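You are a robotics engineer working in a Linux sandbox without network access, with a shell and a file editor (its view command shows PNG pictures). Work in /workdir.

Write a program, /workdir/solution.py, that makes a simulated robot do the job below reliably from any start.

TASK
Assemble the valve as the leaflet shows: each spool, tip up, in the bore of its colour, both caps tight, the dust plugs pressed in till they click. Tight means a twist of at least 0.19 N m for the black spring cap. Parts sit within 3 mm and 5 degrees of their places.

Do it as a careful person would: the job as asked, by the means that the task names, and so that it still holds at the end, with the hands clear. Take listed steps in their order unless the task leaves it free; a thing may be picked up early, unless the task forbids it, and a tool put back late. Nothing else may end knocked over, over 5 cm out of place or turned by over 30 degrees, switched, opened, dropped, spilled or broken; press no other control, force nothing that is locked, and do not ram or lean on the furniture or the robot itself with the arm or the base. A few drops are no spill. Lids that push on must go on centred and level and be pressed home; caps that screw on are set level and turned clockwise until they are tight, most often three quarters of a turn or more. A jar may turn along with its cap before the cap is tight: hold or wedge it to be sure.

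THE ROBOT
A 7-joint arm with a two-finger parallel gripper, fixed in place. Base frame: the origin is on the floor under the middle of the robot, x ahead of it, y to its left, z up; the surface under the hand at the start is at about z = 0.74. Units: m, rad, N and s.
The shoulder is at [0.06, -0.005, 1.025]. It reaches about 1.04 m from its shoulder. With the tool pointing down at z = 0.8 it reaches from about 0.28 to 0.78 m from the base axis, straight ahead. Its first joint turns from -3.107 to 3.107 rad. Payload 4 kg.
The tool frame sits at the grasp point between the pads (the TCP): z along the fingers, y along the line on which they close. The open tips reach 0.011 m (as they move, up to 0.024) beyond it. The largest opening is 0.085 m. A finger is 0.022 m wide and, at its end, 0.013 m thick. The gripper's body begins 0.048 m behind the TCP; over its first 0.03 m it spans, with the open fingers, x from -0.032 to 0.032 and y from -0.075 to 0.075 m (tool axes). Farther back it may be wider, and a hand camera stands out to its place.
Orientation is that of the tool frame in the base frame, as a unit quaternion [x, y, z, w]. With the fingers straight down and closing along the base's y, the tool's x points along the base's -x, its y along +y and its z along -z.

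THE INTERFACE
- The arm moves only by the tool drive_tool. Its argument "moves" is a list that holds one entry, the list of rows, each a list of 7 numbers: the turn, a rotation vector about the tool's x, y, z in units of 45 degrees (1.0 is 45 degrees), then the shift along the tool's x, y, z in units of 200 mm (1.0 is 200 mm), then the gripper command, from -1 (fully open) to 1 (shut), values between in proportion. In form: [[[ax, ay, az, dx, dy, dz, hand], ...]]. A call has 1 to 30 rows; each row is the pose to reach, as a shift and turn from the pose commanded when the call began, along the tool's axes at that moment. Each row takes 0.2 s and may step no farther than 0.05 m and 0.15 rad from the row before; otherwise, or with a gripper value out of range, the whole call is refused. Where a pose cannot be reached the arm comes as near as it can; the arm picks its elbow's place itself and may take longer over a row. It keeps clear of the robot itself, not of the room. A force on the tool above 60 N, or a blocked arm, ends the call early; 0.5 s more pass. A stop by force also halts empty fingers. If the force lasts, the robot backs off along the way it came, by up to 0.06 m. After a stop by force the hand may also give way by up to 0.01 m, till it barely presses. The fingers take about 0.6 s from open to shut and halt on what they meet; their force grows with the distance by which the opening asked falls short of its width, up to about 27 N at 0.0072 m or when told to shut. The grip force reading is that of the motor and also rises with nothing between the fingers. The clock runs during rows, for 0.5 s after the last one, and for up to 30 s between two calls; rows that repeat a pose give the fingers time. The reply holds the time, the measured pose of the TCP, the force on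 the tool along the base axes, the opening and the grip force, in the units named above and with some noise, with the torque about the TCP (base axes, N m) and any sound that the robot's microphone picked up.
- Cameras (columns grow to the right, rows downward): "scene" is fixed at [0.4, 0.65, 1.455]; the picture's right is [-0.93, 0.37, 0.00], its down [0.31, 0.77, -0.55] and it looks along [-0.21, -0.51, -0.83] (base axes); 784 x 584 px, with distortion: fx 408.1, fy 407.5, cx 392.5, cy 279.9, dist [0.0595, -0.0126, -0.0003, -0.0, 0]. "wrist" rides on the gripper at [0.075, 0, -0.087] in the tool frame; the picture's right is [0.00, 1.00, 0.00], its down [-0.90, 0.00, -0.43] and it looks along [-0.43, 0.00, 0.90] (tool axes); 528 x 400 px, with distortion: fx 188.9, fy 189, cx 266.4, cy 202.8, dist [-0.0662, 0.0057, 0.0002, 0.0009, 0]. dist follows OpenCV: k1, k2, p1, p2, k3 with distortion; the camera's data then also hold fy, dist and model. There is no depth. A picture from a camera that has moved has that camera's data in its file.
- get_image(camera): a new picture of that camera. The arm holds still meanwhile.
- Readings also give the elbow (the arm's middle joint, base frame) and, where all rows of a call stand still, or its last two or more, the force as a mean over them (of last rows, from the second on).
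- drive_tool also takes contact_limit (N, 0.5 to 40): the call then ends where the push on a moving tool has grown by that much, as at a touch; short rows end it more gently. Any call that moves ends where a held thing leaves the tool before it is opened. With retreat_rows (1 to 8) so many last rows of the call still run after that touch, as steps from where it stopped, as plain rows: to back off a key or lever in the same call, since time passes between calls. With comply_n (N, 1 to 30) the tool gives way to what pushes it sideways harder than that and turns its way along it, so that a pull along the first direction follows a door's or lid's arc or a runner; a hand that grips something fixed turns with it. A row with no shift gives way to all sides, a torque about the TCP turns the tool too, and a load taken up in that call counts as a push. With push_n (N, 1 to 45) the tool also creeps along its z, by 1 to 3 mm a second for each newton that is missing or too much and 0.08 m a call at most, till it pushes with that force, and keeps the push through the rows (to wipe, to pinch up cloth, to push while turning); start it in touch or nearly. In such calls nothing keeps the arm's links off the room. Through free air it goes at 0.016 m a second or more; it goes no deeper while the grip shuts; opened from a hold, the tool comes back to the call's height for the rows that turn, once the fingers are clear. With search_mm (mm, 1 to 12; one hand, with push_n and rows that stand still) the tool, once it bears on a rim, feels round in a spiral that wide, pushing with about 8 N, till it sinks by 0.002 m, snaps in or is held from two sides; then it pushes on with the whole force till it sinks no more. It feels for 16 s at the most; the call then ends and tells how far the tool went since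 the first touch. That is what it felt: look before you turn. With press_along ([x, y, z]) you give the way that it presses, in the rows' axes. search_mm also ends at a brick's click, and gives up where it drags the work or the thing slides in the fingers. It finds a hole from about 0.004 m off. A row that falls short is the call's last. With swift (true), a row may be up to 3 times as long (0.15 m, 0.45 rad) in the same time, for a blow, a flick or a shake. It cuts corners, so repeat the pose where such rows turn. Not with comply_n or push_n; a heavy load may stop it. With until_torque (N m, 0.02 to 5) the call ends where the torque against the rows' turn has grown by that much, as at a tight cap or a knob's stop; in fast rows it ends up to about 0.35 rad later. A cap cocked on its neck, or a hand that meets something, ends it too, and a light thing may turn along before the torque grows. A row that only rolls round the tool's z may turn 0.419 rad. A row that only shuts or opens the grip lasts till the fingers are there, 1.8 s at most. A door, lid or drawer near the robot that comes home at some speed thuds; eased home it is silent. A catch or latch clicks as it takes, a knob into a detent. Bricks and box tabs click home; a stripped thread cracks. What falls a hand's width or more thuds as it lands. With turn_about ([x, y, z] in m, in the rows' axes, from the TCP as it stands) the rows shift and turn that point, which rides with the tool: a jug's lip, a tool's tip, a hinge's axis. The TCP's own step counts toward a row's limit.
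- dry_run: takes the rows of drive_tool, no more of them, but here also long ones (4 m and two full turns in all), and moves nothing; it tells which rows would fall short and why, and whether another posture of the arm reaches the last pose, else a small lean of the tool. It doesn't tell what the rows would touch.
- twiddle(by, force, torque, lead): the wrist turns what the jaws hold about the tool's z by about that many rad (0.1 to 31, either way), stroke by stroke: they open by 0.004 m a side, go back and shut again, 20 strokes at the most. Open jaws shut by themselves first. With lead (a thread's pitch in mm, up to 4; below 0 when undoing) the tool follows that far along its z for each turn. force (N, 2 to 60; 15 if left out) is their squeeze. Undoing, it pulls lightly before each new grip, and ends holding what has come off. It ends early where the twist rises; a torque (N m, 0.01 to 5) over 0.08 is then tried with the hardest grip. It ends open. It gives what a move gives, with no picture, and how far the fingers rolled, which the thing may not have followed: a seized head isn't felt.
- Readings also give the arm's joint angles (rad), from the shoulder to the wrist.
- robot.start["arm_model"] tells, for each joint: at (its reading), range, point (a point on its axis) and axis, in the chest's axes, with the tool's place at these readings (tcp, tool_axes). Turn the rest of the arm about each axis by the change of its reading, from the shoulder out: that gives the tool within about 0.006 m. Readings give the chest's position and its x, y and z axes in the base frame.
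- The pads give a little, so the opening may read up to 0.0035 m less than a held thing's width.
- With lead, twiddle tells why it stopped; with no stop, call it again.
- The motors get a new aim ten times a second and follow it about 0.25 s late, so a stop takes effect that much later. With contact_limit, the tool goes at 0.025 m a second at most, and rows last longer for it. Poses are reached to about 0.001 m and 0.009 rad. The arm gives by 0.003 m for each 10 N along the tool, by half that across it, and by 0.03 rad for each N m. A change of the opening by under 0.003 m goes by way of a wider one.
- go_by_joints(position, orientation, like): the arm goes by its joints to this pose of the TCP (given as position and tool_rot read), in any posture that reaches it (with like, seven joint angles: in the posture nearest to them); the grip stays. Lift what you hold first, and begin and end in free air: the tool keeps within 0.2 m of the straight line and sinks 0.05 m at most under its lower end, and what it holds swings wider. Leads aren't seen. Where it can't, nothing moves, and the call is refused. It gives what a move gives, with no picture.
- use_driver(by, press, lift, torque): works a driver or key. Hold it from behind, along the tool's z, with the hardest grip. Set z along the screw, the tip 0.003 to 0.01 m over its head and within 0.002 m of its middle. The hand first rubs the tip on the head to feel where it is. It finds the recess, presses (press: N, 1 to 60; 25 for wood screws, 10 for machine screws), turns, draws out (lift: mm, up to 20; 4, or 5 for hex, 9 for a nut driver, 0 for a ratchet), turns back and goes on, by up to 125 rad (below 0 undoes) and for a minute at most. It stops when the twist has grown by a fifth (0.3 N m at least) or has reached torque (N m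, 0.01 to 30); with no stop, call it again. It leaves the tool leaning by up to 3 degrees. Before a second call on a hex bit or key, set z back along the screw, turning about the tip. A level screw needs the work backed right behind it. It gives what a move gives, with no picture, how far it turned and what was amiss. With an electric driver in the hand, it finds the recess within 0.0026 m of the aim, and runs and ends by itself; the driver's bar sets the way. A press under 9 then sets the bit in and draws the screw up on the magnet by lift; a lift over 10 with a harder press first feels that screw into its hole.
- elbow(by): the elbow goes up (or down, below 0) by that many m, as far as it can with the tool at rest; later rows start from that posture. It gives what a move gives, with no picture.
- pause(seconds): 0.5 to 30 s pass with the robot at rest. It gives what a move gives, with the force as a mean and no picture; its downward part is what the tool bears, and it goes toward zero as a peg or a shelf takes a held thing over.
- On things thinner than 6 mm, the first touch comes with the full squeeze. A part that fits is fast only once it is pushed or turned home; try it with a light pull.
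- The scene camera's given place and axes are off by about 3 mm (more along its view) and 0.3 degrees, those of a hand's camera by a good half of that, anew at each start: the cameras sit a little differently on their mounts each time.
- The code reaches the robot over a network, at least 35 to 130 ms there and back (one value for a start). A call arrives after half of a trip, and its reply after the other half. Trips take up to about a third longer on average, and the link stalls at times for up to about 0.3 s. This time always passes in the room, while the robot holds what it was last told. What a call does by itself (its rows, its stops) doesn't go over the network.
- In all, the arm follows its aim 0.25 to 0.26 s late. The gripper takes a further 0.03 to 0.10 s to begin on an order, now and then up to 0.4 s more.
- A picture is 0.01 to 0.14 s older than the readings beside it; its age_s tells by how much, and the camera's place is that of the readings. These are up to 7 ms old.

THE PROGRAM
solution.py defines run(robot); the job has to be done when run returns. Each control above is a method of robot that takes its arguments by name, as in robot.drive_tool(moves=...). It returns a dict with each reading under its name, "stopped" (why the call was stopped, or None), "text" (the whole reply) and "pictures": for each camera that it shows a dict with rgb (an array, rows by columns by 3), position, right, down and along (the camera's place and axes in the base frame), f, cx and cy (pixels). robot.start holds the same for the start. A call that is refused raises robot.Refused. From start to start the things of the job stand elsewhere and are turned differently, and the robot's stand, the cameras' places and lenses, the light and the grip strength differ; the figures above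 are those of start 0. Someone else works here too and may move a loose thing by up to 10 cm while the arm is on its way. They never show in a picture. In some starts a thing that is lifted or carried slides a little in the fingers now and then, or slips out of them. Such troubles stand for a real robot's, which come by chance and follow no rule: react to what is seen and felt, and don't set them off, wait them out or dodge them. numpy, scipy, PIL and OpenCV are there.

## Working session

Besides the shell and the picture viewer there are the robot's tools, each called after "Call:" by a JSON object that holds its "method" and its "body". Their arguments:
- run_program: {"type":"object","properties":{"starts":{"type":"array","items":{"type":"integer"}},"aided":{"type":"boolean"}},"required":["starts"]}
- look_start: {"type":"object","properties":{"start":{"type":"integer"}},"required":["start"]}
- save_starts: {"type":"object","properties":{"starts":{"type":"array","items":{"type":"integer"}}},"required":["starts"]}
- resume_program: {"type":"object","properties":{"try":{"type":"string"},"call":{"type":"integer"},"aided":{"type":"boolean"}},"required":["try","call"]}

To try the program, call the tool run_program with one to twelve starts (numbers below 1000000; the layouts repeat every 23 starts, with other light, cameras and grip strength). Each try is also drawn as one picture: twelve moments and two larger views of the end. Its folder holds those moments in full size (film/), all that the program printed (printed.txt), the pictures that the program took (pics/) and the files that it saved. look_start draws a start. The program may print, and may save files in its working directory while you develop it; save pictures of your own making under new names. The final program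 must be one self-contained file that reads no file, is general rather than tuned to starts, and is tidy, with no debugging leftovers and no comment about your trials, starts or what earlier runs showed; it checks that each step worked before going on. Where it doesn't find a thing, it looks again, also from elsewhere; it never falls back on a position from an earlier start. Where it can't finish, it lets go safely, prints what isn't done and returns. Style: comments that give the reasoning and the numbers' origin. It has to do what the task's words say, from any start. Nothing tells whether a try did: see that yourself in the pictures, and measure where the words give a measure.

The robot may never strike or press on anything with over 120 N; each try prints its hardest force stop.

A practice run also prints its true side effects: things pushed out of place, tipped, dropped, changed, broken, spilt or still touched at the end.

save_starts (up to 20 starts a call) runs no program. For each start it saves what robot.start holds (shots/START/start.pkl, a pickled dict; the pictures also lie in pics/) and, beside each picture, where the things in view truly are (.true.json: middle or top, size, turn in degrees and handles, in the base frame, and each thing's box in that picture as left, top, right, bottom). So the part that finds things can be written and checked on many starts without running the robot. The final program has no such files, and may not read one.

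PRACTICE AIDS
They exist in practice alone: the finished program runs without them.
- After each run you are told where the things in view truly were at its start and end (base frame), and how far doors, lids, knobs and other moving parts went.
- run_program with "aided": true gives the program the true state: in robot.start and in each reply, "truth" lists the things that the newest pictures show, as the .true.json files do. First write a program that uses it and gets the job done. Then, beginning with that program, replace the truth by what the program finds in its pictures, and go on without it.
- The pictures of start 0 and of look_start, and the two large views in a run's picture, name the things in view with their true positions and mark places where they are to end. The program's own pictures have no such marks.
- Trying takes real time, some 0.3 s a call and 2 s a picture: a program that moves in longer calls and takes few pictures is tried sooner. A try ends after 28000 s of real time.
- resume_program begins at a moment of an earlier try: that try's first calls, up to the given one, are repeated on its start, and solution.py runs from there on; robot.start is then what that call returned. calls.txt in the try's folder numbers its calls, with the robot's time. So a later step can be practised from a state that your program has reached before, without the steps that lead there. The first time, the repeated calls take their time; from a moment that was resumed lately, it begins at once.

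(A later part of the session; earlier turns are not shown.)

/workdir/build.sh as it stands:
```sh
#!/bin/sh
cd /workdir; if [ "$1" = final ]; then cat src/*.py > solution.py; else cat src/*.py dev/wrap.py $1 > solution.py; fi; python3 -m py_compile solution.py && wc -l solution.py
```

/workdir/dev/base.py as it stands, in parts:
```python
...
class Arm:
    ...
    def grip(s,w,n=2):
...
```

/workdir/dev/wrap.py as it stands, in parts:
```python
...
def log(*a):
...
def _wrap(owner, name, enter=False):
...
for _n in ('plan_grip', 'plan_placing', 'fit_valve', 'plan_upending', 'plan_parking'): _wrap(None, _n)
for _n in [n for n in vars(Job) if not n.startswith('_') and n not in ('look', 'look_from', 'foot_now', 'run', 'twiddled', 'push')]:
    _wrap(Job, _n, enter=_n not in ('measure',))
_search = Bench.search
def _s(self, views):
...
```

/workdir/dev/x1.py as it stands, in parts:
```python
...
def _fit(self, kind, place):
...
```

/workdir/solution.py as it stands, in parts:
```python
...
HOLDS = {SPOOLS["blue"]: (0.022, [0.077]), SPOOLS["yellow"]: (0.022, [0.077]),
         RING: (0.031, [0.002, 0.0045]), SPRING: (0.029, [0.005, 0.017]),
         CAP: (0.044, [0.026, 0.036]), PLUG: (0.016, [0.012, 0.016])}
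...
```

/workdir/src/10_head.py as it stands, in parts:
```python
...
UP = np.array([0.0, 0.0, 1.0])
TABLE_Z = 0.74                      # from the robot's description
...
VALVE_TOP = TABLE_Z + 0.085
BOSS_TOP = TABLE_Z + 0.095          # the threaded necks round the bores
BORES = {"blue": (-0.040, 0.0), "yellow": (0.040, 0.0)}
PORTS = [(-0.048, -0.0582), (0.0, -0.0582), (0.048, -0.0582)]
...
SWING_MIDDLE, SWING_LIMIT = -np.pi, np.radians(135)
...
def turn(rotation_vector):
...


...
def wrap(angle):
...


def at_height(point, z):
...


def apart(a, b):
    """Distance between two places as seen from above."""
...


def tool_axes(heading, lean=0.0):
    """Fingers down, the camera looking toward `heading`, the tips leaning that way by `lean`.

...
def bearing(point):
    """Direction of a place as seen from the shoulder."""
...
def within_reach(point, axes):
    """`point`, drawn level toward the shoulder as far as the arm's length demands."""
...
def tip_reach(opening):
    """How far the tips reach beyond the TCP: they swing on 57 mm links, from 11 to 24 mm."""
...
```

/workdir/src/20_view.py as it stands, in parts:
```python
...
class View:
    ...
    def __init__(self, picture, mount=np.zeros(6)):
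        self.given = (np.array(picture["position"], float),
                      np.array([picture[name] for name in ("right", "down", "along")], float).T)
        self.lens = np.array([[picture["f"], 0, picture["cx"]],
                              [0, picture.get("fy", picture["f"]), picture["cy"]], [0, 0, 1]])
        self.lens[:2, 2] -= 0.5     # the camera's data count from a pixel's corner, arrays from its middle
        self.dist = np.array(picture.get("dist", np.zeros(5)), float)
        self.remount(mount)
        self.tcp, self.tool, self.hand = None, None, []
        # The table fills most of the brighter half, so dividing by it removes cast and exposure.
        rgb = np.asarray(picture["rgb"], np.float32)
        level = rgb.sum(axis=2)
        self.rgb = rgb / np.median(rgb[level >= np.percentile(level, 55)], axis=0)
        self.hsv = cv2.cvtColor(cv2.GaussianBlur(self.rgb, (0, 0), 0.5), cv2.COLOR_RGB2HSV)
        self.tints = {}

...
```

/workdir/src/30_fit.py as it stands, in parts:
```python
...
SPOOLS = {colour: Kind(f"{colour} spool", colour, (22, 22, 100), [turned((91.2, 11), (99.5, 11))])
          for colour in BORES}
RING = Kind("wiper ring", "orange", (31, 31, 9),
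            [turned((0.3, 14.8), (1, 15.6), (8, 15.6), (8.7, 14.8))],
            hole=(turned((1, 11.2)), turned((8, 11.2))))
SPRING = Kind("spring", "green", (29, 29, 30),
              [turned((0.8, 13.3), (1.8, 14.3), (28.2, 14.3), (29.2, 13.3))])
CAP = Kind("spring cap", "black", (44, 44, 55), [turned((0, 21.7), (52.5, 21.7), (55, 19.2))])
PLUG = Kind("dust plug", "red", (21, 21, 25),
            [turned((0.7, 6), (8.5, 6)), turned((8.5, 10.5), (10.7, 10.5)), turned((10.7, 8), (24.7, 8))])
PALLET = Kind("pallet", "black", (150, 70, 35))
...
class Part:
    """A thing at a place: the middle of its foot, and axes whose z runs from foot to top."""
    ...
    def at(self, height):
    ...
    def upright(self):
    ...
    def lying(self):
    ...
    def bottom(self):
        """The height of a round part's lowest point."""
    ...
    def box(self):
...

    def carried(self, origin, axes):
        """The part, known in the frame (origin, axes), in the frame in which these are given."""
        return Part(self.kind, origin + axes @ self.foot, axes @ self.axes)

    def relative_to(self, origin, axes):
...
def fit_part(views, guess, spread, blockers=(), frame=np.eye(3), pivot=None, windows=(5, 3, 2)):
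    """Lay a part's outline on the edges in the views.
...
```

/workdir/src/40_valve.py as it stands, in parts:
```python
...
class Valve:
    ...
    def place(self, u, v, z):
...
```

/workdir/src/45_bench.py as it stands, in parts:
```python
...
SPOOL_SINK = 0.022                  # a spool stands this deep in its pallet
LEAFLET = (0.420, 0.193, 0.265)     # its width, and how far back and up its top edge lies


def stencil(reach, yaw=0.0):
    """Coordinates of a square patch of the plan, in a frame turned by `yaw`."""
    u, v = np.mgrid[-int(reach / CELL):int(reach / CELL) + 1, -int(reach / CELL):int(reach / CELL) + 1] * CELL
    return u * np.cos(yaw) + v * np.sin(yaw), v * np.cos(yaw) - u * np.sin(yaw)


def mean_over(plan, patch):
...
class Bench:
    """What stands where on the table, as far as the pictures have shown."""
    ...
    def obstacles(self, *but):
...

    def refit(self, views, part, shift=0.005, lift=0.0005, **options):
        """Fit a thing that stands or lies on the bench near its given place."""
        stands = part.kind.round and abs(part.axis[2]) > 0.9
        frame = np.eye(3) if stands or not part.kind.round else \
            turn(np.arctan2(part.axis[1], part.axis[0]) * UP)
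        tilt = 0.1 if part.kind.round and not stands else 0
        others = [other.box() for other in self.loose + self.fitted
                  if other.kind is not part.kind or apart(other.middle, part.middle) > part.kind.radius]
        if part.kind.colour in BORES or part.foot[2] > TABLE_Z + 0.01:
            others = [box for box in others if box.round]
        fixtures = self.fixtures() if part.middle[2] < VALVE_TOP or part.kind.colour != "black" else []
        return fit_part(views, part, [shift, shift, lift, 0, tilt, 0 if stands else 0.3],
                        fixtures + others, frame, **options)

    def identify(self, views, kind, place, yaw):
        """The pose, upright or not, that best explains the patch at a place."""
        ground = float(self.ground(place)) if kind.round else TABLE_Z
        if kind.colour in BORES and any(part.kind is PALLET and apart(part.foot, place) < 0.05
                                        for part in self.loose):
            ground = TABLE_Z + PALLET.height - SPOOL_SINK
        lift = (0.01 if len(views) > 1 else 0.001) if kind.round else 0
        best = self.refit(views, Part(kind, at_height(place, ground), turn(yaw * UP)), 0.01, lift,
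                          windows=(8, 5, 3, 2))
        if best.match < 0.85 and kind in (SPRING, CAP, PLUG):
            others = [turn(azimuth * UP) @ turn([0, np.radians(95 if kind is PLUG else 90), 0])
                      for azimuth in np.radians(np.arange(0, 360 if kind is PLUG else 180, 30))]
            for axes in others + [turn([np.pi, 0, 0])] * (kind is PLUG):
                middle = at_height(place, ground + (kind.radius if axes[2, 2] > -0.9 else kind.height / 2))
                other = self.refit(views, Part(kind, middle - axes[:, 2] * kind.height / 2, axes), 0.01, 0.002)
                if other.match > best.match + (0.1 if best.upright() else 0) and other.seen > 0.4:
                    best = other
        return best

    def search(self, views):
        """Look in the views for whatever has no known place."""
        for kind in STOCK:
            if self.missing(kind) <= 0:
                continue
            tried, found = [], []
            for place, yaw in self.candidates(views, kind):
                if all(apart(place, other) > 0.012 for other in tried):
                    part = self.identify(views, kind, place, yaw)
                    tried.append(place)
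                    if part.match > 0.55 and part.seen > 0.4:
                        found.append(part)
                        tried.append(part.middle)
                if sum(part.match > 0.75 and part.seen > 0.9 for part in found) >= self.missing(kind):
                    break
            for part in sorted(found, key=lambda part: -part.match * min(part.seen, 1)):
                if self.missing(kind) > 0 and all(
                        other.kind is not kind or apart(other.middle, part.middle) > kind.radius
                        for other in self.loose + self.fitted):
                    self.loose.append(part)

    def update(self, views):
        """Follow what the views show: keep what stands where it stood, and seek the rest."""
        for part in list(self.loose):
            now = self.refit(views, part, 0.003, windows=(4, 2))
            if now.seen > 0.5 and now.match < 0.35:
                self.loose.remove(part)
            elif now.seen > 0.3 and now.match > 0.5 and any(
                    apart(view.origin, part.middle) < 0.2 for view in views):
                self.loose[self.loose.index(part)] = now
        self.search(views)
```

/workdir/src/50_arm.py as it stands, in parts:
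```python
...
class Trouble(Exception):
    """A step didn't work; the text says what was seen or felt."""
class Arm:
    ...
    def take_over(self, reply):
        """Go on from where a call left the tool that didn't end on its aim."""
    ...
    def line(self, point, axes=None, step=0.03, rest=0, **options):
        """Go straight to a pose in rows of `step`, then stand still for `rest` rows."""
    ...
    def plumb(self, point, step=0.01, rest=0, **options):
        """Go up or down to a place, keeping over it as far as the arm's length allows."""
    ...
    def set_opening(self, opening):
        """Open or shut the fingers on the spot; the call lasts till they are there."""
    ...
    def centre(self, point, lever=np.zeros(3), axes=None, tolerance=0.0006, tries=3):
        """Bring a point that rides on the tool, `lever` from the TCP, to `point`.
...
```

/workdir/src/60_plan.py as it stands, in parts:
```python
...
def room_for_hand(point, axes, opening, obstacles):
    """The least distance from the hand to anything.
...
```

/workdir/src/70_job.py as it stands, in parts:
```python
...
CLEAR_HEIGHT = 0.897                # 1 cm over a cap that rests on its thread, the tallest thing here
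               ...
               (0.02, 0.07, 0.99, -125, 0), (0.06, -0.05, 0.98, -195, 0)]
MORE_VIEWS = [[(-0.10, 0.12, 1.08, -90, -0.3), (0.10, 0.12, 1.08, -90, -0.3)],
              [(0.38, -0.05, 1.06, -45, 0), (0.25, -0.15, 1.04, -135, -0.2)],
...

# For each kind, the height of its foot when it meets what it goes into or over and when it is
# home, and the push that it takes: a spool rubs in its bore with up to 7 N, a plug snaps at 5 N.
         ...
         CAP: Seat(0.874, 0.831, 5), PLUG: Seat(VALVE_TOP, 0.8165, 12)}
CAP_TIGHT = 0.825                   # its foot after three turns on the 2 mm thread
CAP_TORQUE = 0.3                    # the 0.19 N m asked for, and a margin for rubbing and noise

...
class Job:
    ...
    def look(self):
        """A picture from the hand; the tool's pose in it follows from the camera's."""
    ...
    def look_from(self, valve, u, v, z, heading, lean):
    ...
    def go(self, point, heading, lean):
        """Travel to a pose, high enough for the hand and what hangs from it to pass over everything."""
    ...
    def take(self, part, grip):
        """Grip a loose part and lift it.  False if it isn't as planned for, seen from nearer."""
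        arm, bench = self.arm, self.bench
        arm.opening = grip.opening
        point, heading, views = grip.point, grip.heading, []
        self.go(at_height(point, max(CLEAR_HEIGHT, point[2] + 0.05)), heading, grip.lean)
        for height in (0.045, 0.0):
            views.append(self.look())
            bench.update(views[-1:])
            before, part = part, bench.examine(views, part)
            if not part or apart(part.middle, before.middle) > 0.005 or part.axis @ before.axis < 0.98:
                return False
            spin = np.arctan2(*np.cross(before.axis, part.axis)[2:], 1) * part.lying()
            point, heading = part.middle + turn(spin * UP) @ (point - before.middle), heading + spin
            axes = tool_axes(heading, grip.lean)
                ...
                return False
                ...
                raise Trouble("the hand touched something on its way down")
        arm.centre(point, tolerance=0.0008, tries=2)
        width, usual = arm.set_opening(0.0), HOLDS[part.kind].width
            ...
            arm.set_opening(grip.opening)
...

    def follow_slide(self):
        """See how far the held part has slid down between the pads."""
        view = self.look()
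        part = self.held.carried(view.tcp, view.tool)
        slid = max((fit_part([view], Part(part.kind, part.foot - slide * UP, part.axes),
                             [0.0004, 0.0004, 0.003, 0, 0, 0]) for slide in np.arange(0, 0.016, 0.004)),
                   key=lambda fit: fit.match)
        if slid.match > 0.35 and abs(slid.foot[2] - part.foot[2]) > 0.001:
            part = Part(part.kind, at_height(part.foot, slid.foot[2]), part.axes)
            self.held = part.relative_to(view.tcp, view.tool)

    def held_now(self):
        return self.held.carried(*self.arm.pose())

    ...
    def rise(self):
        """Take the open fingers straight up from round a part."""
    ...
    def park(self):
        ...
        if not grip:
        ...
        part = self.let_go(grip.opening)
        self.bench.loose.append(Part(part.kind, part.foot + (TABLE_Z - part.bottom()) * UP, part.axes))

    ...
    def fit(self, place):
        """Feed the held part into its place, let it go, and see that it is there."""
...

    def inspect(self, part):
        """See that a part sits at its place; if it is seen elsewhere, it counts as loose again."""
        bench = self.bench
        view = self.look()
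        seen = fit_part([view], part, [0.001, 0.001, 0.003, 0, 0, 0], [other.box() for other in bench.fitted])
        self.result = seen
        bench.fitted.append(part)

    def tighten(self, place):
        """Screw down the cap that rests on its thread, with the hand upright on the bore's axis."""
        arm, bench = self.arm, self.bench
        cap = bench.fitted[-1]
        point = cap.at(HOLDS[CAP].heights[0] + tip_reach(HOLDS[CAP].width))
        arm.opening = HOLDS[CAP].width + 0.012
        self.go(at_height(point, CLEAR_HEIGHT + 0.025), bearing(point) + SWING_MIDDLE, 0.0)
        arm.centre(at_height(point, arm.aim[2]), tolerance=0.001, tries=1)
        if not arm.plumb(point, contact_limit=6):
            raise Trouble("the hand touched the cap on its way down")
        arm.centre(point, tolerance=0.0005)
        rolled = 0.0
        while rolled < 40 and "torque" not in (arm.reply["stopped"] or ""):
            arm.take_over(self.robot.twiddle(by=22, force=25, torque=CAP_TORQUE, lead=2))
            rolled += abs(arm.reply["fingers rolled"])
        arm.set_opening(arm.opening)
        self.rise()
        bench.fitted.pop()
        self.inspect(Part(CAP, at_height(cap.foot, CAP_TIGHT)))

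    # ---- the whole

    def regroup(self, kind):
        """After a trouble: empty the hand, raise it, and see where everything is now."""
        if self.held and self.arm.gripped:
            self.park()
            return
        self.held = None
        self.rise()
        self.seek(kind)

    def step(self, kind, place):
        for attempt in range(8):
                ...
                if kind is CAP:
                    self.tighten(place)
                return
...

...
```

View /tmp/a.png

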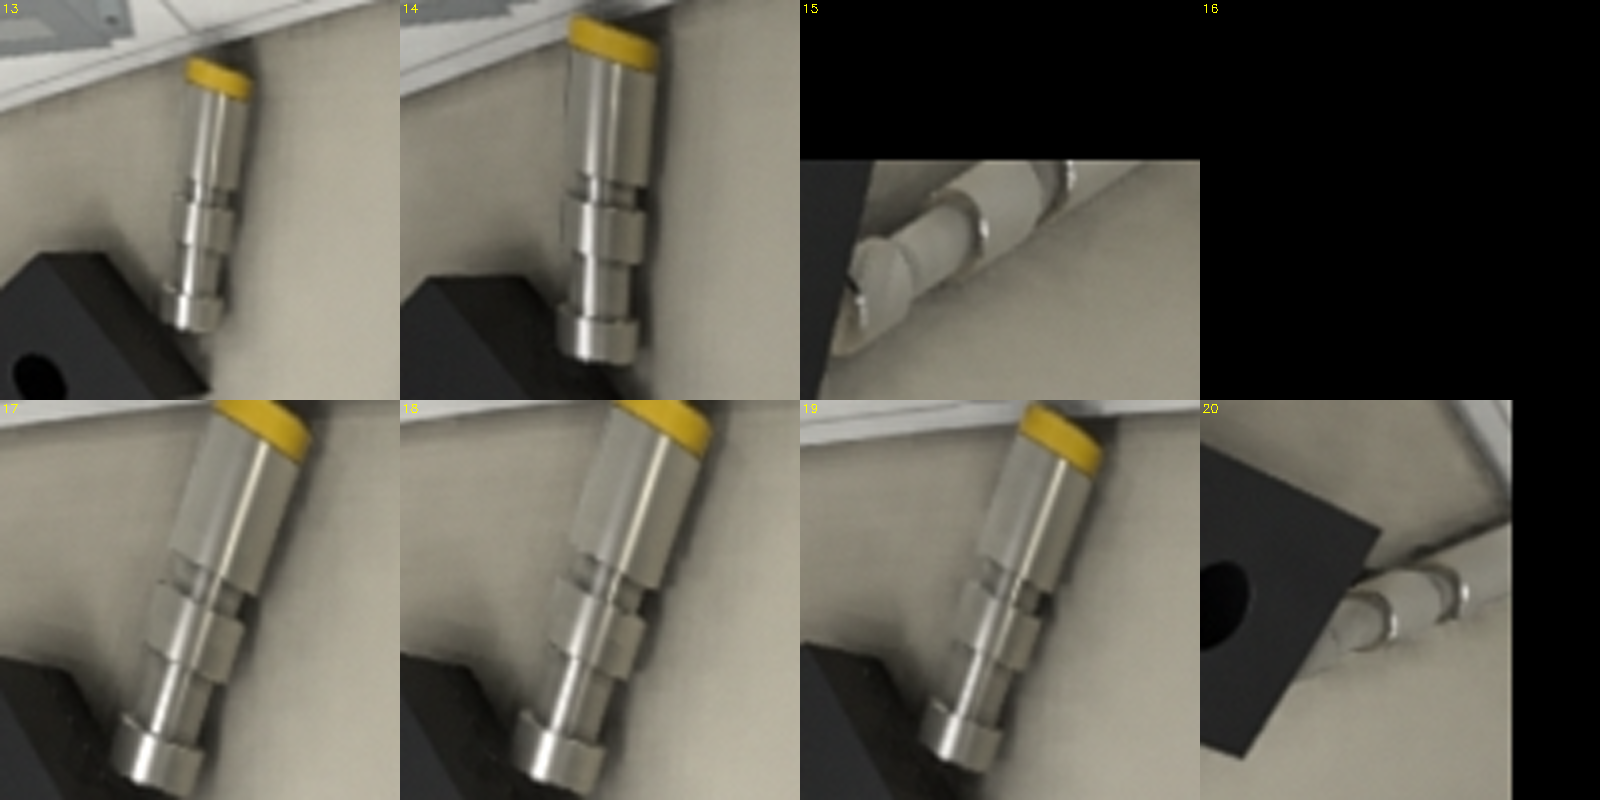

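```bash
cd /workdir && python3 - <<'E'
import re
def sub(f,a,b,n=1):
    s=open(f).read(); assert s.count(a)>=1,(f,a); open(f,'w').write(s.replace(a,b,n))
def cut(f,a,b,new):
    s=open(f).read(); i=s.index(a); j=s.index(b,i) if b else len(s); open(f,'w').write(s[:i]+new+s[j:])

sub('src/20_view.py','''        self.tcp, self.tool, self.hand = None, None, []''','''        self.tcp, self.tool, self.hand = None, None, []
        self.reading = None         # the tool's pose as the arm read it''')

sub('src/30_fit.py','''    def carried(self, origin, axes):''','''    def raised(self, lift):
        return Part(self.kind, self.foot + lift * UP, self.axes)

    def carried(self, origin, axes):''')

B='src/45_bench.py'
sub(B,'''LEAFLET = (0.420, 0.193, 0.265)     # its width, and how far back and up its top edge lies
''','''LEAFLET = (0.420, 0.193, 0.265)     # its width, and how far back and up its top edge lies

# For each kind, the height of its foot when it meets what it goes into or over and when it is
# home, and the push that it takes: a spool rubs in its bore with up to 7 N, a plug snaps at 5 N.
Seat = namedtuple("Seat", "rim home push")
SEATS = {**{kind: Seat(BOSS_TOP, 0.761, 15) for kind in SPOOLS.values()},
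         RING: Seat(0.861, BOSS_TOP, 5), SPRING: Seat(0.861, 0.844, 5),
         CAP: Seat(0.874, 0.831, 5), PLUG: Seat(VALVE_TOP, 0.8165, 12)}
''')
cut(B,'    def identify(self','    def search(self','''    def postures(self, kind, place):
        """Ways in which a round part may rest so that its colour shows at a place."""
        ground = float(self.ground(place))
        if kind.colour in BORES and any(part.kind is PALLET and apart(part.foot, place) < 0.05
                                        for part in self.loose):
            yield Part(kind, at_height(place, TABLE_Z + PALLET.height - SPOOL_SINK))
        yield Part(kind, at_height(place, ground))
        for seat in PORTS if kind is PLUG else BORES.values():
            if apart(self.valve.place(*seat, 0), place) < 0.025:
                yield Part(kind, self.valve.place(*seat, SEATS[kind].home))
        if kind in (SPRING, CAP, PLUG):
            # A lying plug rests on its flange and its head.
            others = [turn(azimuth * UP) @ turn([0, np.radians(95 if kind is PLUG else 90), 0])
                      for azimuth in np.radians(np.arange(0, 360 if kind is PLUG else 180, 30))]
            for axes in others + [turn([np.pi, 0, 0])] * (kind is PLUG):
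                middle = at_height(place, ground + (kind.radius if axes[2, 2] > -0.9 else kind.height / 2))
                yield Part(kind, middle - axes[:, 2] * kind.height / 2, axes)

    def identify(self, views, kind, place, yaw=0.0):
        """The pose that best explains the patch at a place; a rarer one must fit clearly better."""
        wide = (8, 5, 3, 2)
        if not kind.round:
            return self.refit(views, Part(kind, at_height(place, TABLE_Z), turn(yaw * UP)), 0.01, windows=wide)
        best = None
        for guess in self.postures(kind, place):
            fits = [self.refit(views, guess, 0.01, windows=wide if guess.upright() else wide[1:])]
            if guess.upright() and len(views) > 1:
                # It may stand on something small, which only several views can tell.
                raised = self.refit(views, guess, 0.01, 0.01, windows=wide)
                fits += [raised] * int(raised.foot[2] > guess.foot[2] + 0.004)
            for part in fits:
                if not best or part.seen > 0.4 and part.match > best.match + (0.08 if best.upright() else 0):
                    best = part
            if best.match > 0.85 and best.upright():
                break
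        return best

    def examine(self, view, part):
        """A part that is about to be taken, as a close view shows it; None if it is gone."""
        now = self.refit([view], part, 0.004)
        if now.match < 0.8:
            other = self.identify([view], part.kind, part.middle)
            now = other if other.match > now.match + 0.1 else now
        self.loose.remove(part)
        if now.match < 0.25 and now.seen > 0.3:
            return None
        self.loose.append(now if now.match > 0.5 and now.seen > 0.3 else part)
        return self.loose[-1]

''')
sub(B,'''    def update(self, views):
        """Follow what the views show: keep what stands where it stood, and seek the rest."""
        for part in list(self.loose):
''','''    def update(self, views, but=None):
        """Follow what the views show: keep what stands where it stood, and seek the rest."""
        for part in [part for part in self.loose if part is not but]:
''')
sub(B,'def refit(self, views, part, shift=0.005, lift=0.0005,','def refit(self, views, part, shift=0.005, lift=0.0,')

J='src/70_job.py'
cut(J,'# For each kind, the height of its foot when','CAP_TIGHT','')
sub(J,'''CAP_TIGHT = 0.825                   # its foot after three turns on the 2 mm thread
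''','''CAP_ROLL = 6 * np.pi                # a cap sinks by 6 mm on its 2 mm thread
''')
sub(J,'''MORE_VIEWS = [[''','''SIDE_VIEWS = [(-0.15, -0.03, 0.99, 0, 0.35), (0.15, -0.03, 0.99, -180, 0.35)]
MORE_VIEWS = [[''')
cut(J,'        point, heading, views = grip.point','        arm.centre(point, tolerance=0.0008','''        point, heading = grip.point, grip.heading
        self.go(at_height(point, max(CLEAR_HEIGHT, point[2] + 0.05)), heading, grip.lean)
        for height in (0.045, 0.0):
            view = self.look()
            before, part = part, bench.examine(view, part)
            bench.update([view], but=part)
            if not part or apart(part.middle, before.middle) > 0.005 or part.axis @ before.axis < 0.98:
                return False
            spin = np.arcsin(np.cross(before.axis, part.axis)[2]) if part.lying() else 0.0
            point, heading = part.middle + turn(spin * UP) @ (point - before.middle), heading + spin
            axes = tool_axes(heading, grip.lean)
            if room_for_hand(point, axes, grip.opening, bench.obstacles(part)) < min(grip.room, 0.002) - 0.002:
                return False
            arm.centre(within_reach(at_height(point, arm.aim[2]), axes), axes=axes, tolerance=0.001, tries=1)
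            if not (arm.plumb(point + max(height, 0.012) * UP, rest=3 * (height > 0), contact_limit=6)
                    and (height or arm.line(point, step=0.004, contact_limit=6))):
                raise Trouble("the hand touched something on its way down")
''')
cut(J,'    def follow_slide(self','    def held_now','''    def follow_slide(self):
        """See how far the held part has slid down between the pads."""
        view = self.look()
        part = self.held.carried(view.tcp, view.tool)
        stays = fit_part([view], part, [0.0004, 0.0004, 0, 0, 0, 0])
        slid = max((fit_part([view], part.raised(-slide), [0.0004, 0.0004, 0.003, 0, 0, 0])
                    for slide in np.arange(0, 0.016, 0.004)), key=lambda fit: fit.match)
        if slid.match > max(stays.match + 0.1, 0.45):
            self.held = part.raised(slid.foot[2] - part.foot[2]).relative_to(view.tcp, view.tool)

''')
sub(J,'''self.bench.loose.append(Part(part.kind, part.foot + (TABLE_Z - part.bottom()) * UP, part.axes))''','''self.bench.loose.append(part.raised(TABLE_Z - part.bottom()))''')
cut(J,'    def inspect(self','    # ---- the whole','''    def inspect(self, part):
        """See that a part sits at its place: from where the hand is and, in doubt, from two sides."""
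        bench = self.bench
        blockers = [other.box() for other in bench.fitted]
        for places in (None, SIDE_VIEWS):
            views = [self.look_from(bench.valve, *place) for place in places] if places else [self.look()]
            fits = [fit_part(views, part.raised(lift), [0.0007, 0.0007, 0.003, 0, 0, 0], blockers)
                    for lift in (0, 0.006, 0.012)]
            seen = max(fits, key=lambda fit: fit.match + 0.1 * (fit is fits[0]))
            if seen.match > (0.35 if places else 0.5) and seen.foot[2] < part.foot[2] + 0.0025:
                bench.fitted.append(part)
                return
        raise Trouble("it isn't seen at its seat")

    def tighten(self):
        """Screw down the cap that rests on its thread, with the hand upright on the bore's axis."""
        arm, bench = self.arm, self.bench
        cap = bench.fitted.pop()
        bench.loose.append(cap)     # till it is tight
        point = cap.at(HOLDS[CAP].heights[0] + tip_reach(HOLDS[CAP].width))
        opening = arm.opening = HOLDS[CAP].width + 0.012
        self.go(at_height(point, CLEAR_HEIGHT + 0.025), bearing(point) + SWING_MIDDLE, 0.0)
        arm.centre(at_height(point, arm.aim[2]), tolerance=0.001, tries=1)
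        if not arm.plumb(point, contact_limit=6):
            raise Trouble("the hand touched it on the way down")
        arm.centre(point, tolerance=0.0005)
        rolled, tight = 0.0, False
        for _ in range(3):
            arm.take_over(self.robot.twiddle(by=CAP_ROLL + 4, force=25, torque=CAP_TORQUE, lead=2))
            rolled += abs(arm.reply["fingers rolled"])
            tight = "torque asked for" in (arm.reply["stopped"] or "")
            if tight or rolled > 2 * CAP_ROLL:
                break
        # One that binds a turn early or never is cocked on its neck: it comes off to be set anew.
        screwed = tight and rolled > CAP_ROLL - 2 * np.pi
        if not screwed:
            arm.take_over(self.robot.twiddle(by=-min(rolled + 4, 31), force=25, lead=-2))
        arm.set_opening(opening)
        self.rise()
        if not screwed:
            raise Trouble(f"it {'bound' if tight else 'was still loose'} after {rolled / (2 * np.pi):.1f} turns")
        bench.loose.remove(cap)
        bench.fitted.append(cap)

''')
sub(J,'self.tighten(place)','self.tighten()')

W='dev/wrap.py'
sub(W,"'foot_now', 'run', 'twiddled', 'push')","'held_now', 'run', 'rise', 'go')")
sub(W,"_search = Bench.search","""_fit = Job.fit
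def _f(self, place):
    self.target = self.bench.valve.place(*place, SEATS[self.held.kind].home); return _fit(self, place)
Job.fit = _f
_fs = Job.follow_slide
def _fs2(self):
    h = self.held; _fs(self)
    if self.held is not h: log('   SLID', (self.held.foot - h.foot) * 1e3)
Job.follow_slide = _fs2
_wrap(Bench, 'examine')
_search = Bench.search""")
E
./build.sh && python3 dev/t6.py
```

```text
1475 solution.py
0 t 1.0 6.3 leaf [5.35 5.27] 0.5  pool 0.99 pool 0.93 llet 0.91 rack 0.99 ring 0.83 ring 0.79 ring 0.97 ring 0.95 plug 1.00 plug 0.99 plug 0.98  cap 0.99  cap 0.80
1 t 1.0 5.6 leaf [-4.96  4.32] 0.0  pool 0.95 pool 0.90 llet 0.90 rack 0.98 ring 0.68 ring 0.62 ring 0.96 ring 0.74 plug 1.00 plug 0.99 plug 0.96  cap 1.00  cap 0.98
2 t 1.0 5.4 leaf [-3.19  2.  ] -0.5  pool 0.98 pool 0.96 llet 0.89 rack 0.99 ring 0.90 ring 0.87 ring 0.97 ring 0.96 plug 1.00 plug 1.00 plug 0.98  cap 0.98  cap 0.98
3 t 1.0 5.3 leaf [-9.53  6.6 ] 0.0  pool 0.88 pool 0.96 llet 0.79 rack 0.96 ring 0.71 ring 0.66 ring 0.88 ring 0.76 plug 1.00 plug 0.99 plug 0.97  cap 1.00  cap 0.99
4 t 0.9 5.4 leaf [3.25 6.26] -0.5  pool 0.96 pool 0.97 llet 0.74 rack 0.96 ring 0.90 ring 0.87 ring 0.95 ring 0.92 plug 1.00 plug 1.00 plug 0.99  cap 1.00  cap 0.92
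5 t 0.9 4.8 leaf [-0.83  5.35] 1.0  pool 0.95 pool 0.99 llet 0.86 rack 0.99 ring 0.83 ring 0.78 ring 0.98 ring 0.95 plug 1.00 plug 1.00 plug 1.00  cap 0.96  cap 0.91
6 t 0.9 4.8 leaf [-15.27   3.7 ] 0.0  pool 0.96 pool 0.98 llet 0.91 rack 0.98 ring 0.84 ring 0.78 ring 0.94 ring 0.91 plug 1.00 plug 1.00 plug 0.96  cap 0.99  cap 0.89
7 t 0.9 5.4 leaf [-4.09  6.58] 0.5  pool 0.93 pool 1.00 llet 0.78 rack 0.99 ring 0.85 ring 0.65 ring 0.91 ring 0.87 plug 1.00 plug 0.99 plug 0.99  cap 1.00  cap 0.97
8 t 0.9 6.0 leaf [-3.65  3.1 ] 0.0  pool 0.91 pool 0.94 llet 0.87 rack 0.99 ring 0.82 ring 0.79 ring 0.90 ring 0.90 plug 1.00 plug 1.00 plug 1.00  cap 0.99  cap 0.92
9 t 1.0 4.9 leaf [-0.98  5.27] 0.5  pool 0.92 pool 0.96 llet 0.89 rack 0.99 ring 0.80 ring 0.70 ring 0.91 ring 0.90 plug 1.00 plug 0.99 plug 0.98  cap 0.98  cap 0.93
10 t 1.2 5.4 leaf [5.52 4.62] -1.0  pool 0.94 pool 0.98 llet 0.80 rack 0.99 ring 0.89 ring 0.85 ring 0.94 ring 0.93 plug 1.00 plug 1.00 plug 1.00  cap 0.99  cap 0.97
11 t 1.3 6.1 leaf [-8.82  2.16] 1.0  pool 0.93 pool 0.98 llet 0.72 rack 0.95 ring 0.83 ring 0.82 ring 0.97 ring 0.88 plug 0.99 plug 0.99 plug 0.98[e1.0 seen4.0 tilt 99 red dust]  cap 0.99  cap 0.96
14 t 0.9 5.2 leaf [0.6  3.57] 0.0  pool 0.88 pool 0.93 llet 0.74 rack 0.91 ring 0.83 ring 0.78 ring 0.95 ring 0.94 plug 0.99 plug 0.98 plug 0.96  cap 0.99  cap 0.92
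16 t 0.8 6.4 leaf [5.23 4.  ] -0.0  pool 0.90 pool 0.93 llet 0.68 rack 0.92 ring 0.95 ring 0.85 ring 0.98 ring 0.91 plug 1.00 plug 1.00 plug 1.00  cap 0.99  cap 0.93
18 t 0.9 8.9 leaf [-13.37   4.71] 1.0  pool 0.82 pool 0.93 llet 0.77 rack 0.89 ring 0.84 ring 0.67 ring 0.93 ring 0.90 plug 0.99 plug 0.98 plug 0.95  cap 0.94  cap 0.72
```

Call:
{"method": "run_program", "body": {"starts": [0,1,2,3,4,5,7,9,10,11], "aided": true}}

```text
start 0: the program ran to its end; ended at 568 s after 284 calls; force stops 0; side effects: none; picture: runs/015_start0/film.png
truly, at the start (base frame, m): blue-tipped spool middle [0.31, 0.611, 0.803], turned -18.0 degrees; orange wiper ring middle [0.182, 0.478, 0.744], turned 90.0 degrees; green spring middle [0.578, 0.305, 0.755], turned -4.0 degrees; yellow-tipped spool middle [0.243, 0.633, 0.803], turned -18.0 degrees; orange wiper ring middle [0.095, 0.559, 0.744], turned 76.0 degrees; green spring middle [0.302, 0.348, 0.755], turned -143.0 degrees; black spring cap middle [0.509, 0.437, 0.767], turned -142.0 degrees; black spring cap middle [0.369, 0.24, 0.767], turned 155.0 degrees; red dust plug middle [0.292, 0.446, 0.752], turned 43.0 degrees; red dust plug middle [0.557, 0.236, 0.752], turned -171.0 degrees; red dust plug middle [0.722, 0.17, 0.752], turned 96.0 degrees; dust plug rack middle [0.498, 0.145, 0.749], turned -45.0 degrees
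truly, at the end (base frame, m): green spring middle [0.474, 0.374, 0.859], turned 8.0 degrees; yellow-tipped spool middle [0.473, 0.374, 0.811], turned -50.0 degrees; orange wiper ring middle [0.473, 0.374, 0.839], turned 32.0 degrees; black spring cap middle [0.472, 0.485, 0.762], turned -145.0 degrees; black spring cap middle [0.416, 0.431, 0.852], turned 167.0 degrees; red dust plug middle [0.292, 0.446, 0.752], turned 43.0 degrees; red dust plug middle [0.557, 0.236, 0.752], turned -171.0 degrees; red dust plug middle [0.722, 0.17, 0.752], turned 96.0 degrees; graded spool pallet middle [0.277, 0.622, 0.757], turned -18.0 degrees; leaflet middle [0.595, 0.643, 0.873], turned -38.0 degrees
spring cap: it slipped out of the fingers
spring cap: there is no room for the fingers round it
spring cap: there is no room for the fingers round it
spring cap: there is no room for the fingers round it
spring cap: there is no room for the fingers round it
spring cap: there is no room for the fingers round it
spring cap: there is no room for the fingers round it
spring cap: there is no room for the fingers round it
spring cap: there is no room for the fingers round it
Stopped: the spring cap couldn't be fitted.  Not done: spring cap at the yellow bore, dust plug at port 1, dust plug at port 2, dust plug at port 3

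start 1: the program ran to its end; ended at 694 s after 291 calls; force stops 0; side effects: none; picture: runs/015_start1/film.png
truly, at the start (base frame, m): blue-tipped spool middle [0.198, 0.763, 0.803], turned -40.0 degrees; orange wiper ring middle [0.047, 0.581, 0.744], turned -124.0 degrees; green spring middle [-0.011, 0.657, 0.755], turned 158.0 degrees; yellow-tipped spool middle [0.144, 0.808, 0.803], turned -40.0 degrees; orange wiper ring middle [0.132, 0.634, 0.744], turned 54.0 degrees; green spring middle [0.312, 0.738, 0.755], turned -155.0 degrees; black spring cap middle [0.46, 0.433, 0.767], turned 59.0 degrees; black spring cap middle [0.562, 0.319, 0.767], turned -166.0 degrees; red dust plug middle [0.495, 0.207, 0.752], turned 78.0 degrees; red dust plug middle [0.248, 0.466, 0.752], turned -100.0 degrees; red dust plug middle [0.323, 0.405, 0.752], turned 106.0 degrees; dust plug rack middle [0.392, 0.322, 0.749], turned -45.0 degrees
truly, at the end (base frame, m): black spring cap middle [0.31, 0.607, 0.853], turned 82.0 degrees; black spring cap middle [0.367, 0.551, 0.853], turned -135.0 degrees; red dust plug middle [0.332, 0.504, 0.829], turned 114.0 degrees; red dust plug middle [0.264, 0.572, 0.829], turned -98.0 degrees; red dust plug middle [0.298, 0.538, 0.829], turned 63.0 degrees; dust plug rack middle [0.392, 0.322, 0.749], turned -45.0 degrees; leaflet middle [0.592, 0.732, 0.873], turned -57.0 degrees; graded spool pallet middle [0.171, 0.785, 0.757], turned -40.0 degrees

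start 2: the program ran to its end; ended at 662 s after 307 calls; force stops 0; side effects: none; picture: runs/015_start2/film.png
truly, at the start (base frame, m): blue-tipped spool middle [0.316, 0.679, 0.803], turned -25.0 degrees; orange wiper ring middle [0.173, 0.542, 0.744], turned -138.0 degrees; green spring middle [0.098, 0.657, 0.755], turned 64.0 degrees; yellow-tipped spool middle [0.253, 0.709, 0.803], turned -25.0 degrees; orange wiper ring middle [0.428, 0.585, 0.744], turned -86.0 degrees; green spring middle [0.285, 0.34, 0.755], turned -127.0 degrees; black spring cap middle [0.612, 0.257, 0.767], turned -61.0 degrees; black spring cap middle [0.539, 0.546, 0.767], turned 4.0 degrees; red dust plug middle [0.357, 0.392, 0.752], turned -139.0 degrees; red dust plug middle [0.54, 0.372, 0.752], turned 168.0 degrees; red dust plug middle [0.555, 0.444, 0.752], turned -71.0 degrees; dust plug rack middle [0.499, 0.216, 0.749], turned -45.0 degrees
truly, at the end (base frame, m): black spring cap middle [0.473, 0.445, 0.853], turned -36.0 degrees; black spring cap middle [0.416, 0.501, 0.853], turned 12.0 degrees; red dust plug middle [0.404, 0.432, 0.829], turned -126.0 degrees; red dust plug middle [0.438, 0.398, 0.829], turned -138.0 degrees; red dust plug middle [0.37, 0.466, 0.829], turned -49.0 degrees; dust plug rack middle [0.499, 0.216, 0.749], turned -45.0 degrees; leaflet middle [0.744, 0.582, 0.873], turned -43.0 degrees; graded spool pallet middle [0.285, 0.694, 0.757], turned -25.0 degrees

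start 3: the program ran to its end; ended at 700 s after 317 calls; force stops 0; side effects: none; picture: runs/015_start3/film.png
truly, at the start (base frame, m): blue-tipped spool middle [0.77, 0.189, 0.803], turned -87.0 degrees; orange wiper ring middle [0.673, 0.23, 0.744], turned 103.0 degrees; green spring middle [0.455, 0.284, 0.755], turned -40.0 degrees; yellow-tipped spool middle [0.767, 0.259, 0.803], turned -87.0 degrees; orange wiper ring middle [0.497, -0.039, 0.744], turned 72.0 degrees; green spring middle [0.724, -0.061, 0.755], turned 46.0 degrees; black spring cap middle [0.661, -0.265, 0.767], turned -51.0 degrees; black spring cap middle [0.796, -0.288, 0.767], turned 73.0 degrees; red dust plug middle [0.528, 0.04, 0.752], turned -84.0 degrees; red dust plug middle [0.439, -0.33, 0.752], turned 171.0 degrees; red dust plug middle [0.736, -0.151, 0.752], turned -136.0 degrees; graded spool pallet middle [0.768, 0.224, 0.757], turned -87.0 degrees
truly, at the end (base frame, m): black spring cap middle [0.649, -0.02, 0.852], turned -38.0 degrees; black spring cap middle [0.649, 0.06, 0.853], turned 104.0 degrees; red dust plug middle [0.591, 0.068, 0.829], turned -59.0 degrees; red dust plug middle [0.591, -0.028, 0.829], turned -151.0 degrees; red dust plug middle [0.591, 0.02, 0.829], turned -120.0 degrees; dust plug rack middle [0.505, -0.2, 0.749], turned -90.0 degrees; graded spool pallet middle [0.768, 0.224, 0.757], turned -87.0 degrees; leaflet middle [0.967, -0.081, 0.873], turned -93.0 degrees

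start 4: the program ran to its end; ended at 660 s after 302 calls; force stops 0; side effects: none; picture: runs/015_start4/film.png
truly, at the start (base frame, m): blue-tipped spool middle [0.406, 0.54, 0.803], turned -69.0 degrees; orange wiper ring middle [0.38, 0.448, 0.744], turned -30.0 degrees; green spring middle [0.59, 0.403, 0.755], turned 3.0 degrees; yellow-tipped spool middle [0.381, 0.606, 0.803], turned -69.0 degrees; orange wiper ring middle [0.28, 0.329, 0.744], turned -79.0 degrees; green spring middle [0.218, 0.4, 0.755], turned -154.0 degrees; black spring cap middle [0.481, 0.072, 0.767], turned -137.0 degrees; black spring cap middle [0.614, -0.054, 0.767], turned -65.0 degrees; red dust plug middle [0.41, 0.233, 0.752], turned -115.0 degrees; red dust plug middle [0.717, 0.188, 0.752], turned -13.0 degrees; red dust plug middle [0.707, 0.066, 0.752], turned -78.0 degrees; graded spool pallet middle [0.394, 0.573, 0.757], turned -69.0 degrees
truly, at the end (base frame, m): black spring cap middle [0.487, 0.36, 0.853], turned -103.0 degrees; black spring cap middle [0.544, 0.303, 0.853], turned -24.0 degrees; red dust plug middle [0.44, 0.325, 0.829], turned -108.0 degrees; red dust plug middle [0.474, 0.291, 0.829], turned 6.0 degrees; red dust plug middle [0.508, 0.257, 0.829], turned -53.0 degrees; dust plug rack middle [0.569, 0.074, 0.749], turned -45.0 degrees; leaflet middle [0.749, 0.447, 0.873], turned -43.0 degrees; graded spool pallet middle [0.394, 0.573, 0.757], turned -69.0 degrees

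start 5: the program ran to its end; ended at 704 s after 323 calls; force stops 0; side effects: none; picture: runs/015_start5/film.png
truly, at the start (base frame, m): blue-tipped spool middle [0.663, 0.383, 0.803], turned -123.0 degrees; orange wiper ring middle [0.483, 0.247, 0.744], turned 16.0 degrees; green spring middle [0.56, -0.002, 0.755], turned -150.0 degrees; yellow-tipped spool middle [0.701, 0.441, 0.803], turned -123.0 degrees; orange wiper ring middle [0.398, 0.464, 0.744], turned 170.0 degrees; green spring middle [0.516, 0.38, 0.755], turned 94.0 degrees; black spring cap middle [0.658, -0.149, 0.767], turned -123.0 degrees; black spring cap middle [0.474, 0.161, 0.767], turned 7.0 degrees; red dust plug middle [0.537, -0.131, 0.752], turned 110.0 degrees; red dust plug middle [0.493, -0.165, 0.752], turned 72.0 degrees; red dust plug middle [0.447, -0.196, 0.752], turned -3.0 degrees
truly, at the end (base frame, m): black spring cap middle [0.599, 0.13, 0.853], turned -89.0 degrees; black spring cap middle [0.599, 0.21, 0.852], turned 14.0 degrees; red dust plug middle [0.541, 0.218, 0.829], turned 150.0 degrees; red dust plug middle [0.541, 0.17, 0.829], turned 97.0 degrees; red dust plug middle [0.541, 0.122, 0.829], turned 38.0 degrees; dust plug rack middle [0.455, -0.05, 0.749], turned -90.0 degrees; leaflet middle [0.843, 0.083, 0.873], turned -97.0 degrees; graded spool pallet middle [0.682, 0.412, 0.757], turned -123.0 degrees

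start 7: the program ran to its end; ended at 773 s after 342 calls; force stops 0; side effects: none; picture: runs/015_start7/film.png
truly, at the start (base frame, m): blue-tipped spool middle [0.169, 0.637, 0.803], turned -39.0 degrees; orange wiper ring middle [0.249, 0.826, 0.744], turned -38.0 degrees; green spring middle [0.294, 0.644, 0.755], turned 159.0 degrees; yellow-tipped spool middle [0.114, 0.68, 0.803], turned -39.0 degrees; orange wiper ring middle [0.078, 0.561, 0.744], turned 169.0 degrees; green spring middle [0.13, 0.423, 0.755], turned -33.0 degrees; black spring cap middle [0.42, 0.42, 0.767], turned 126.0 degrees; black spring cap middle [0.509, 0.179, 0.767], turned -20.0 degrees; red dust plug middle [0.311, 0.234, 0.752], turned -180.0 degrees; red dust plug middle [0.496, 0.27, 0.752], turned 28.0 degrees; red dust plug middle [0.22, 0.41, 0.752], turned -39.0 degrees; dust plug rack middle [0.357, 0.286, 0.749], turned -45.0 degrees
truly, at the end (base frame, m): black spring cap middle [0.275, 0.572, 0.853], turned 148.0 degrees; black spring cap middle [0.332, 0.515, 0.852], turned 25.0 degrees; red dust plug middle [0.262, 0.503, 0.829], turned -163.0 degrees; red dust plug middle [0.296, 0.469, 0.829], turned 59.0 degrees; red dust plug middle [0.228, 0.537, 0.829], turned -34.0 degrees; dust plug rack middle [0.357, 0.286, 0.749], turned -45.0 degrees; graded spool pallet middle [0.141, 0.658, 0.757], turned -39.0 degrees; leaflet middle [0.591, 0.698, 0.873], turned -47.0 degrees

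start 9: the program ran to its end; ended at 749 s after 334 calls; force stops 0; side effects: none; picture: runs/015_start9/film.png
truly, at the start (base frame, m): blue-tipped spool middle [0.687, 0.254, 0.803], turned -92.0 degrees; orange wiper ring middle [0.742, 0.489, 0.744], turned -21.0 degrees; green spring middle [0.665, 0.025, 0.755], turned 18.0 degrees; yellow-tipped spool middle [0.69, 0.324, 0.803], turned -92.0 degrees; orange wiper ring middle [0.505, 0.325, 0.744], turned 10.0 degrees; green spring middle [0.581, 0.315, 0.755], turned -37.0 degrees; black spring cap middle [0.557, -0.207, 0.767], turned -51.0 degrees; black spring cap middle [0.46, 0.115, 0.767], turned 84.0 degrees; red dust plug middle [0.522, -0.02, 0.752], turned -132.0 degrees; red dust plug middle [0.509, 0.2, 0.752], turned 34.0 degrees; red dust plug middle [0.715, -0.169, 0.752], turned -37.0 degrees; dust plug rack middle [0.455, -0.1, 0.749], turned -90.0 degrees
truly, at the end (base frame, m): black spring cap middle [0.599, 0.08, 0.853], turned -19.0 degrees; black spring cap middle [0.599, 0.16, 0.853], turned 87.0 degrees; red dust plug middle [0.541, 0.12, 0.829], turned -145.0 degrees; red dust plug middle [0.541, 0.168, 0.829], turned -107.0 degrees; red dust plug middle [0.541, 0.072, 0.829], turned -14.0 degrees; dust plug rack middle [0.455, -0.1, 0.749], turned -90.0 degrees; graded spool pallet middle [0.688, 0.289, 0.757], turned -92.0 degrees; leaflet middle [0.877, 0.137, 0.873], turned -86.0 degrees

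start 10: the program ran to its end; ended at 704 s after 315 calls; force stops 0; side effects: none; picture: runs/015_start10/film.png
truly, at the start (base frame, m): blue-tipped spool middle [0.441, 0.422, 0.803], turned -56.0 degrees; orange wiper ring middle [0.359, 0.367, 0.744], turned 173.0 degrees; green spring middle [0.492, 0.097, 0.755], turned 70.0 degrees; yellow-tipped spool middle [0.402, 0.48, 0.803], turned -56.0 degrees; orange wiper ring middle [0.298, 0.344, 0.744], turned 166.0 degrees; black spring cap middle [0.451, 0.182, 0.767], turned -158.0 degrees; black spring cap middle [0.668, 0.017, 0.767], turned 32.0 degrees; red dust plug middle [0.665, -0.156, 0.752], turned -146.0 degrees; red dust plug middle [0.487, 0.006, 0.752], turned -86.0 degrees; red dust plug middle [0.685, 0.217, 0.752], turned 141.0 degrees; dust plug rack middle [0.569, 0.004, 0.749], turned -45.0 degrees
truly, at the end (base frame, m): black spring cap middle [0.487, 0.289, 0.853], turned -166.0 degrees; black spring cap middle [0.544, 0.233, 0.853], turned 61.0 degrees; red dust plug middle [0.508, 0.186, 0.829], turned -108.0 degrees; red dust plug middle [0.474, 0.22, 0.829], turned -73.0 degrees; red dust plug middle [0.44, 0.254, 0.829], turned 156.0 degrees; dust plug rack middle [0.569, 0.004, 0.749], turned -45.0 degrees; graded spool pallet middle [0.421, 0.451, 0.757], turned -56.0 degrees; leaflet middle [0.644, 0.493, 0.873], turned -38.0 degrees

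start 11: the program ran to its end; ended at 714 s after 313 calls; force stops 0; side effects: none; picture: runs/015_start11/film.png
truly, at the start (base frame, m): blue-tipped spool middle [0.664, -0.002, 0.803], turned -98.0 degrees; orange wiper ring middle [0.537, -0.144, 0.744], turned 153.0 degrees; green spring middle [0.479, -0.073, 0.755], turned -48.0 degrees; yellow-tipped spool middle [0.673, 0.067, 0.803], turned -98.0 degrees; orange wiper ring middle [0.433, -0.217, 0.744], turned 50.0 degrees; green spring middle [0.523, -0.276, 0.755], turned -167.0 degrees; black spring cap middle [0.766, -0.086, 0.767], turned 53.0 degrees; black spring cap middle [0.803, -0.207, 0.767], turned 78.0 degrees; red dust plug middle [0.727, -0.459, 0.752], turned -172.0 degrees; red dust plug middle [0.637, -0.334, 0.752], turned -167.0 degrees; red dust plug middle [0.484, -0.444, 0.75], turned -26.0 degrees; graded spool pallet middle [0.669, 0.032, 0.757], turned -98.0 degrees
truly, at the end (base frame, m): black spring cap middle [0.649, -0.14, 0.853], turned 49.0 degrees; black spring cap middle [0.649, -0.22, 0.853], turned 76.0 degrees; red dust plug middle [0.591, -0.18, 0.829], turned -156.0 degrees; red dust plug middle [0.591, -0.132, 0.829], turned -142.0 degrees; red dust plug middle [0.591, -0.228, 0.829], turned 106.0 degrees; dust plug rack middle [0.534, -0.397, 0.749], turned -76.0 degrees; graded spool pallet middle [0.669, 0.032, 0.757], turned -98.0 degrees; leaflet middle [0.965, -0.233, 0.873], turned -88.0 degrees
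```

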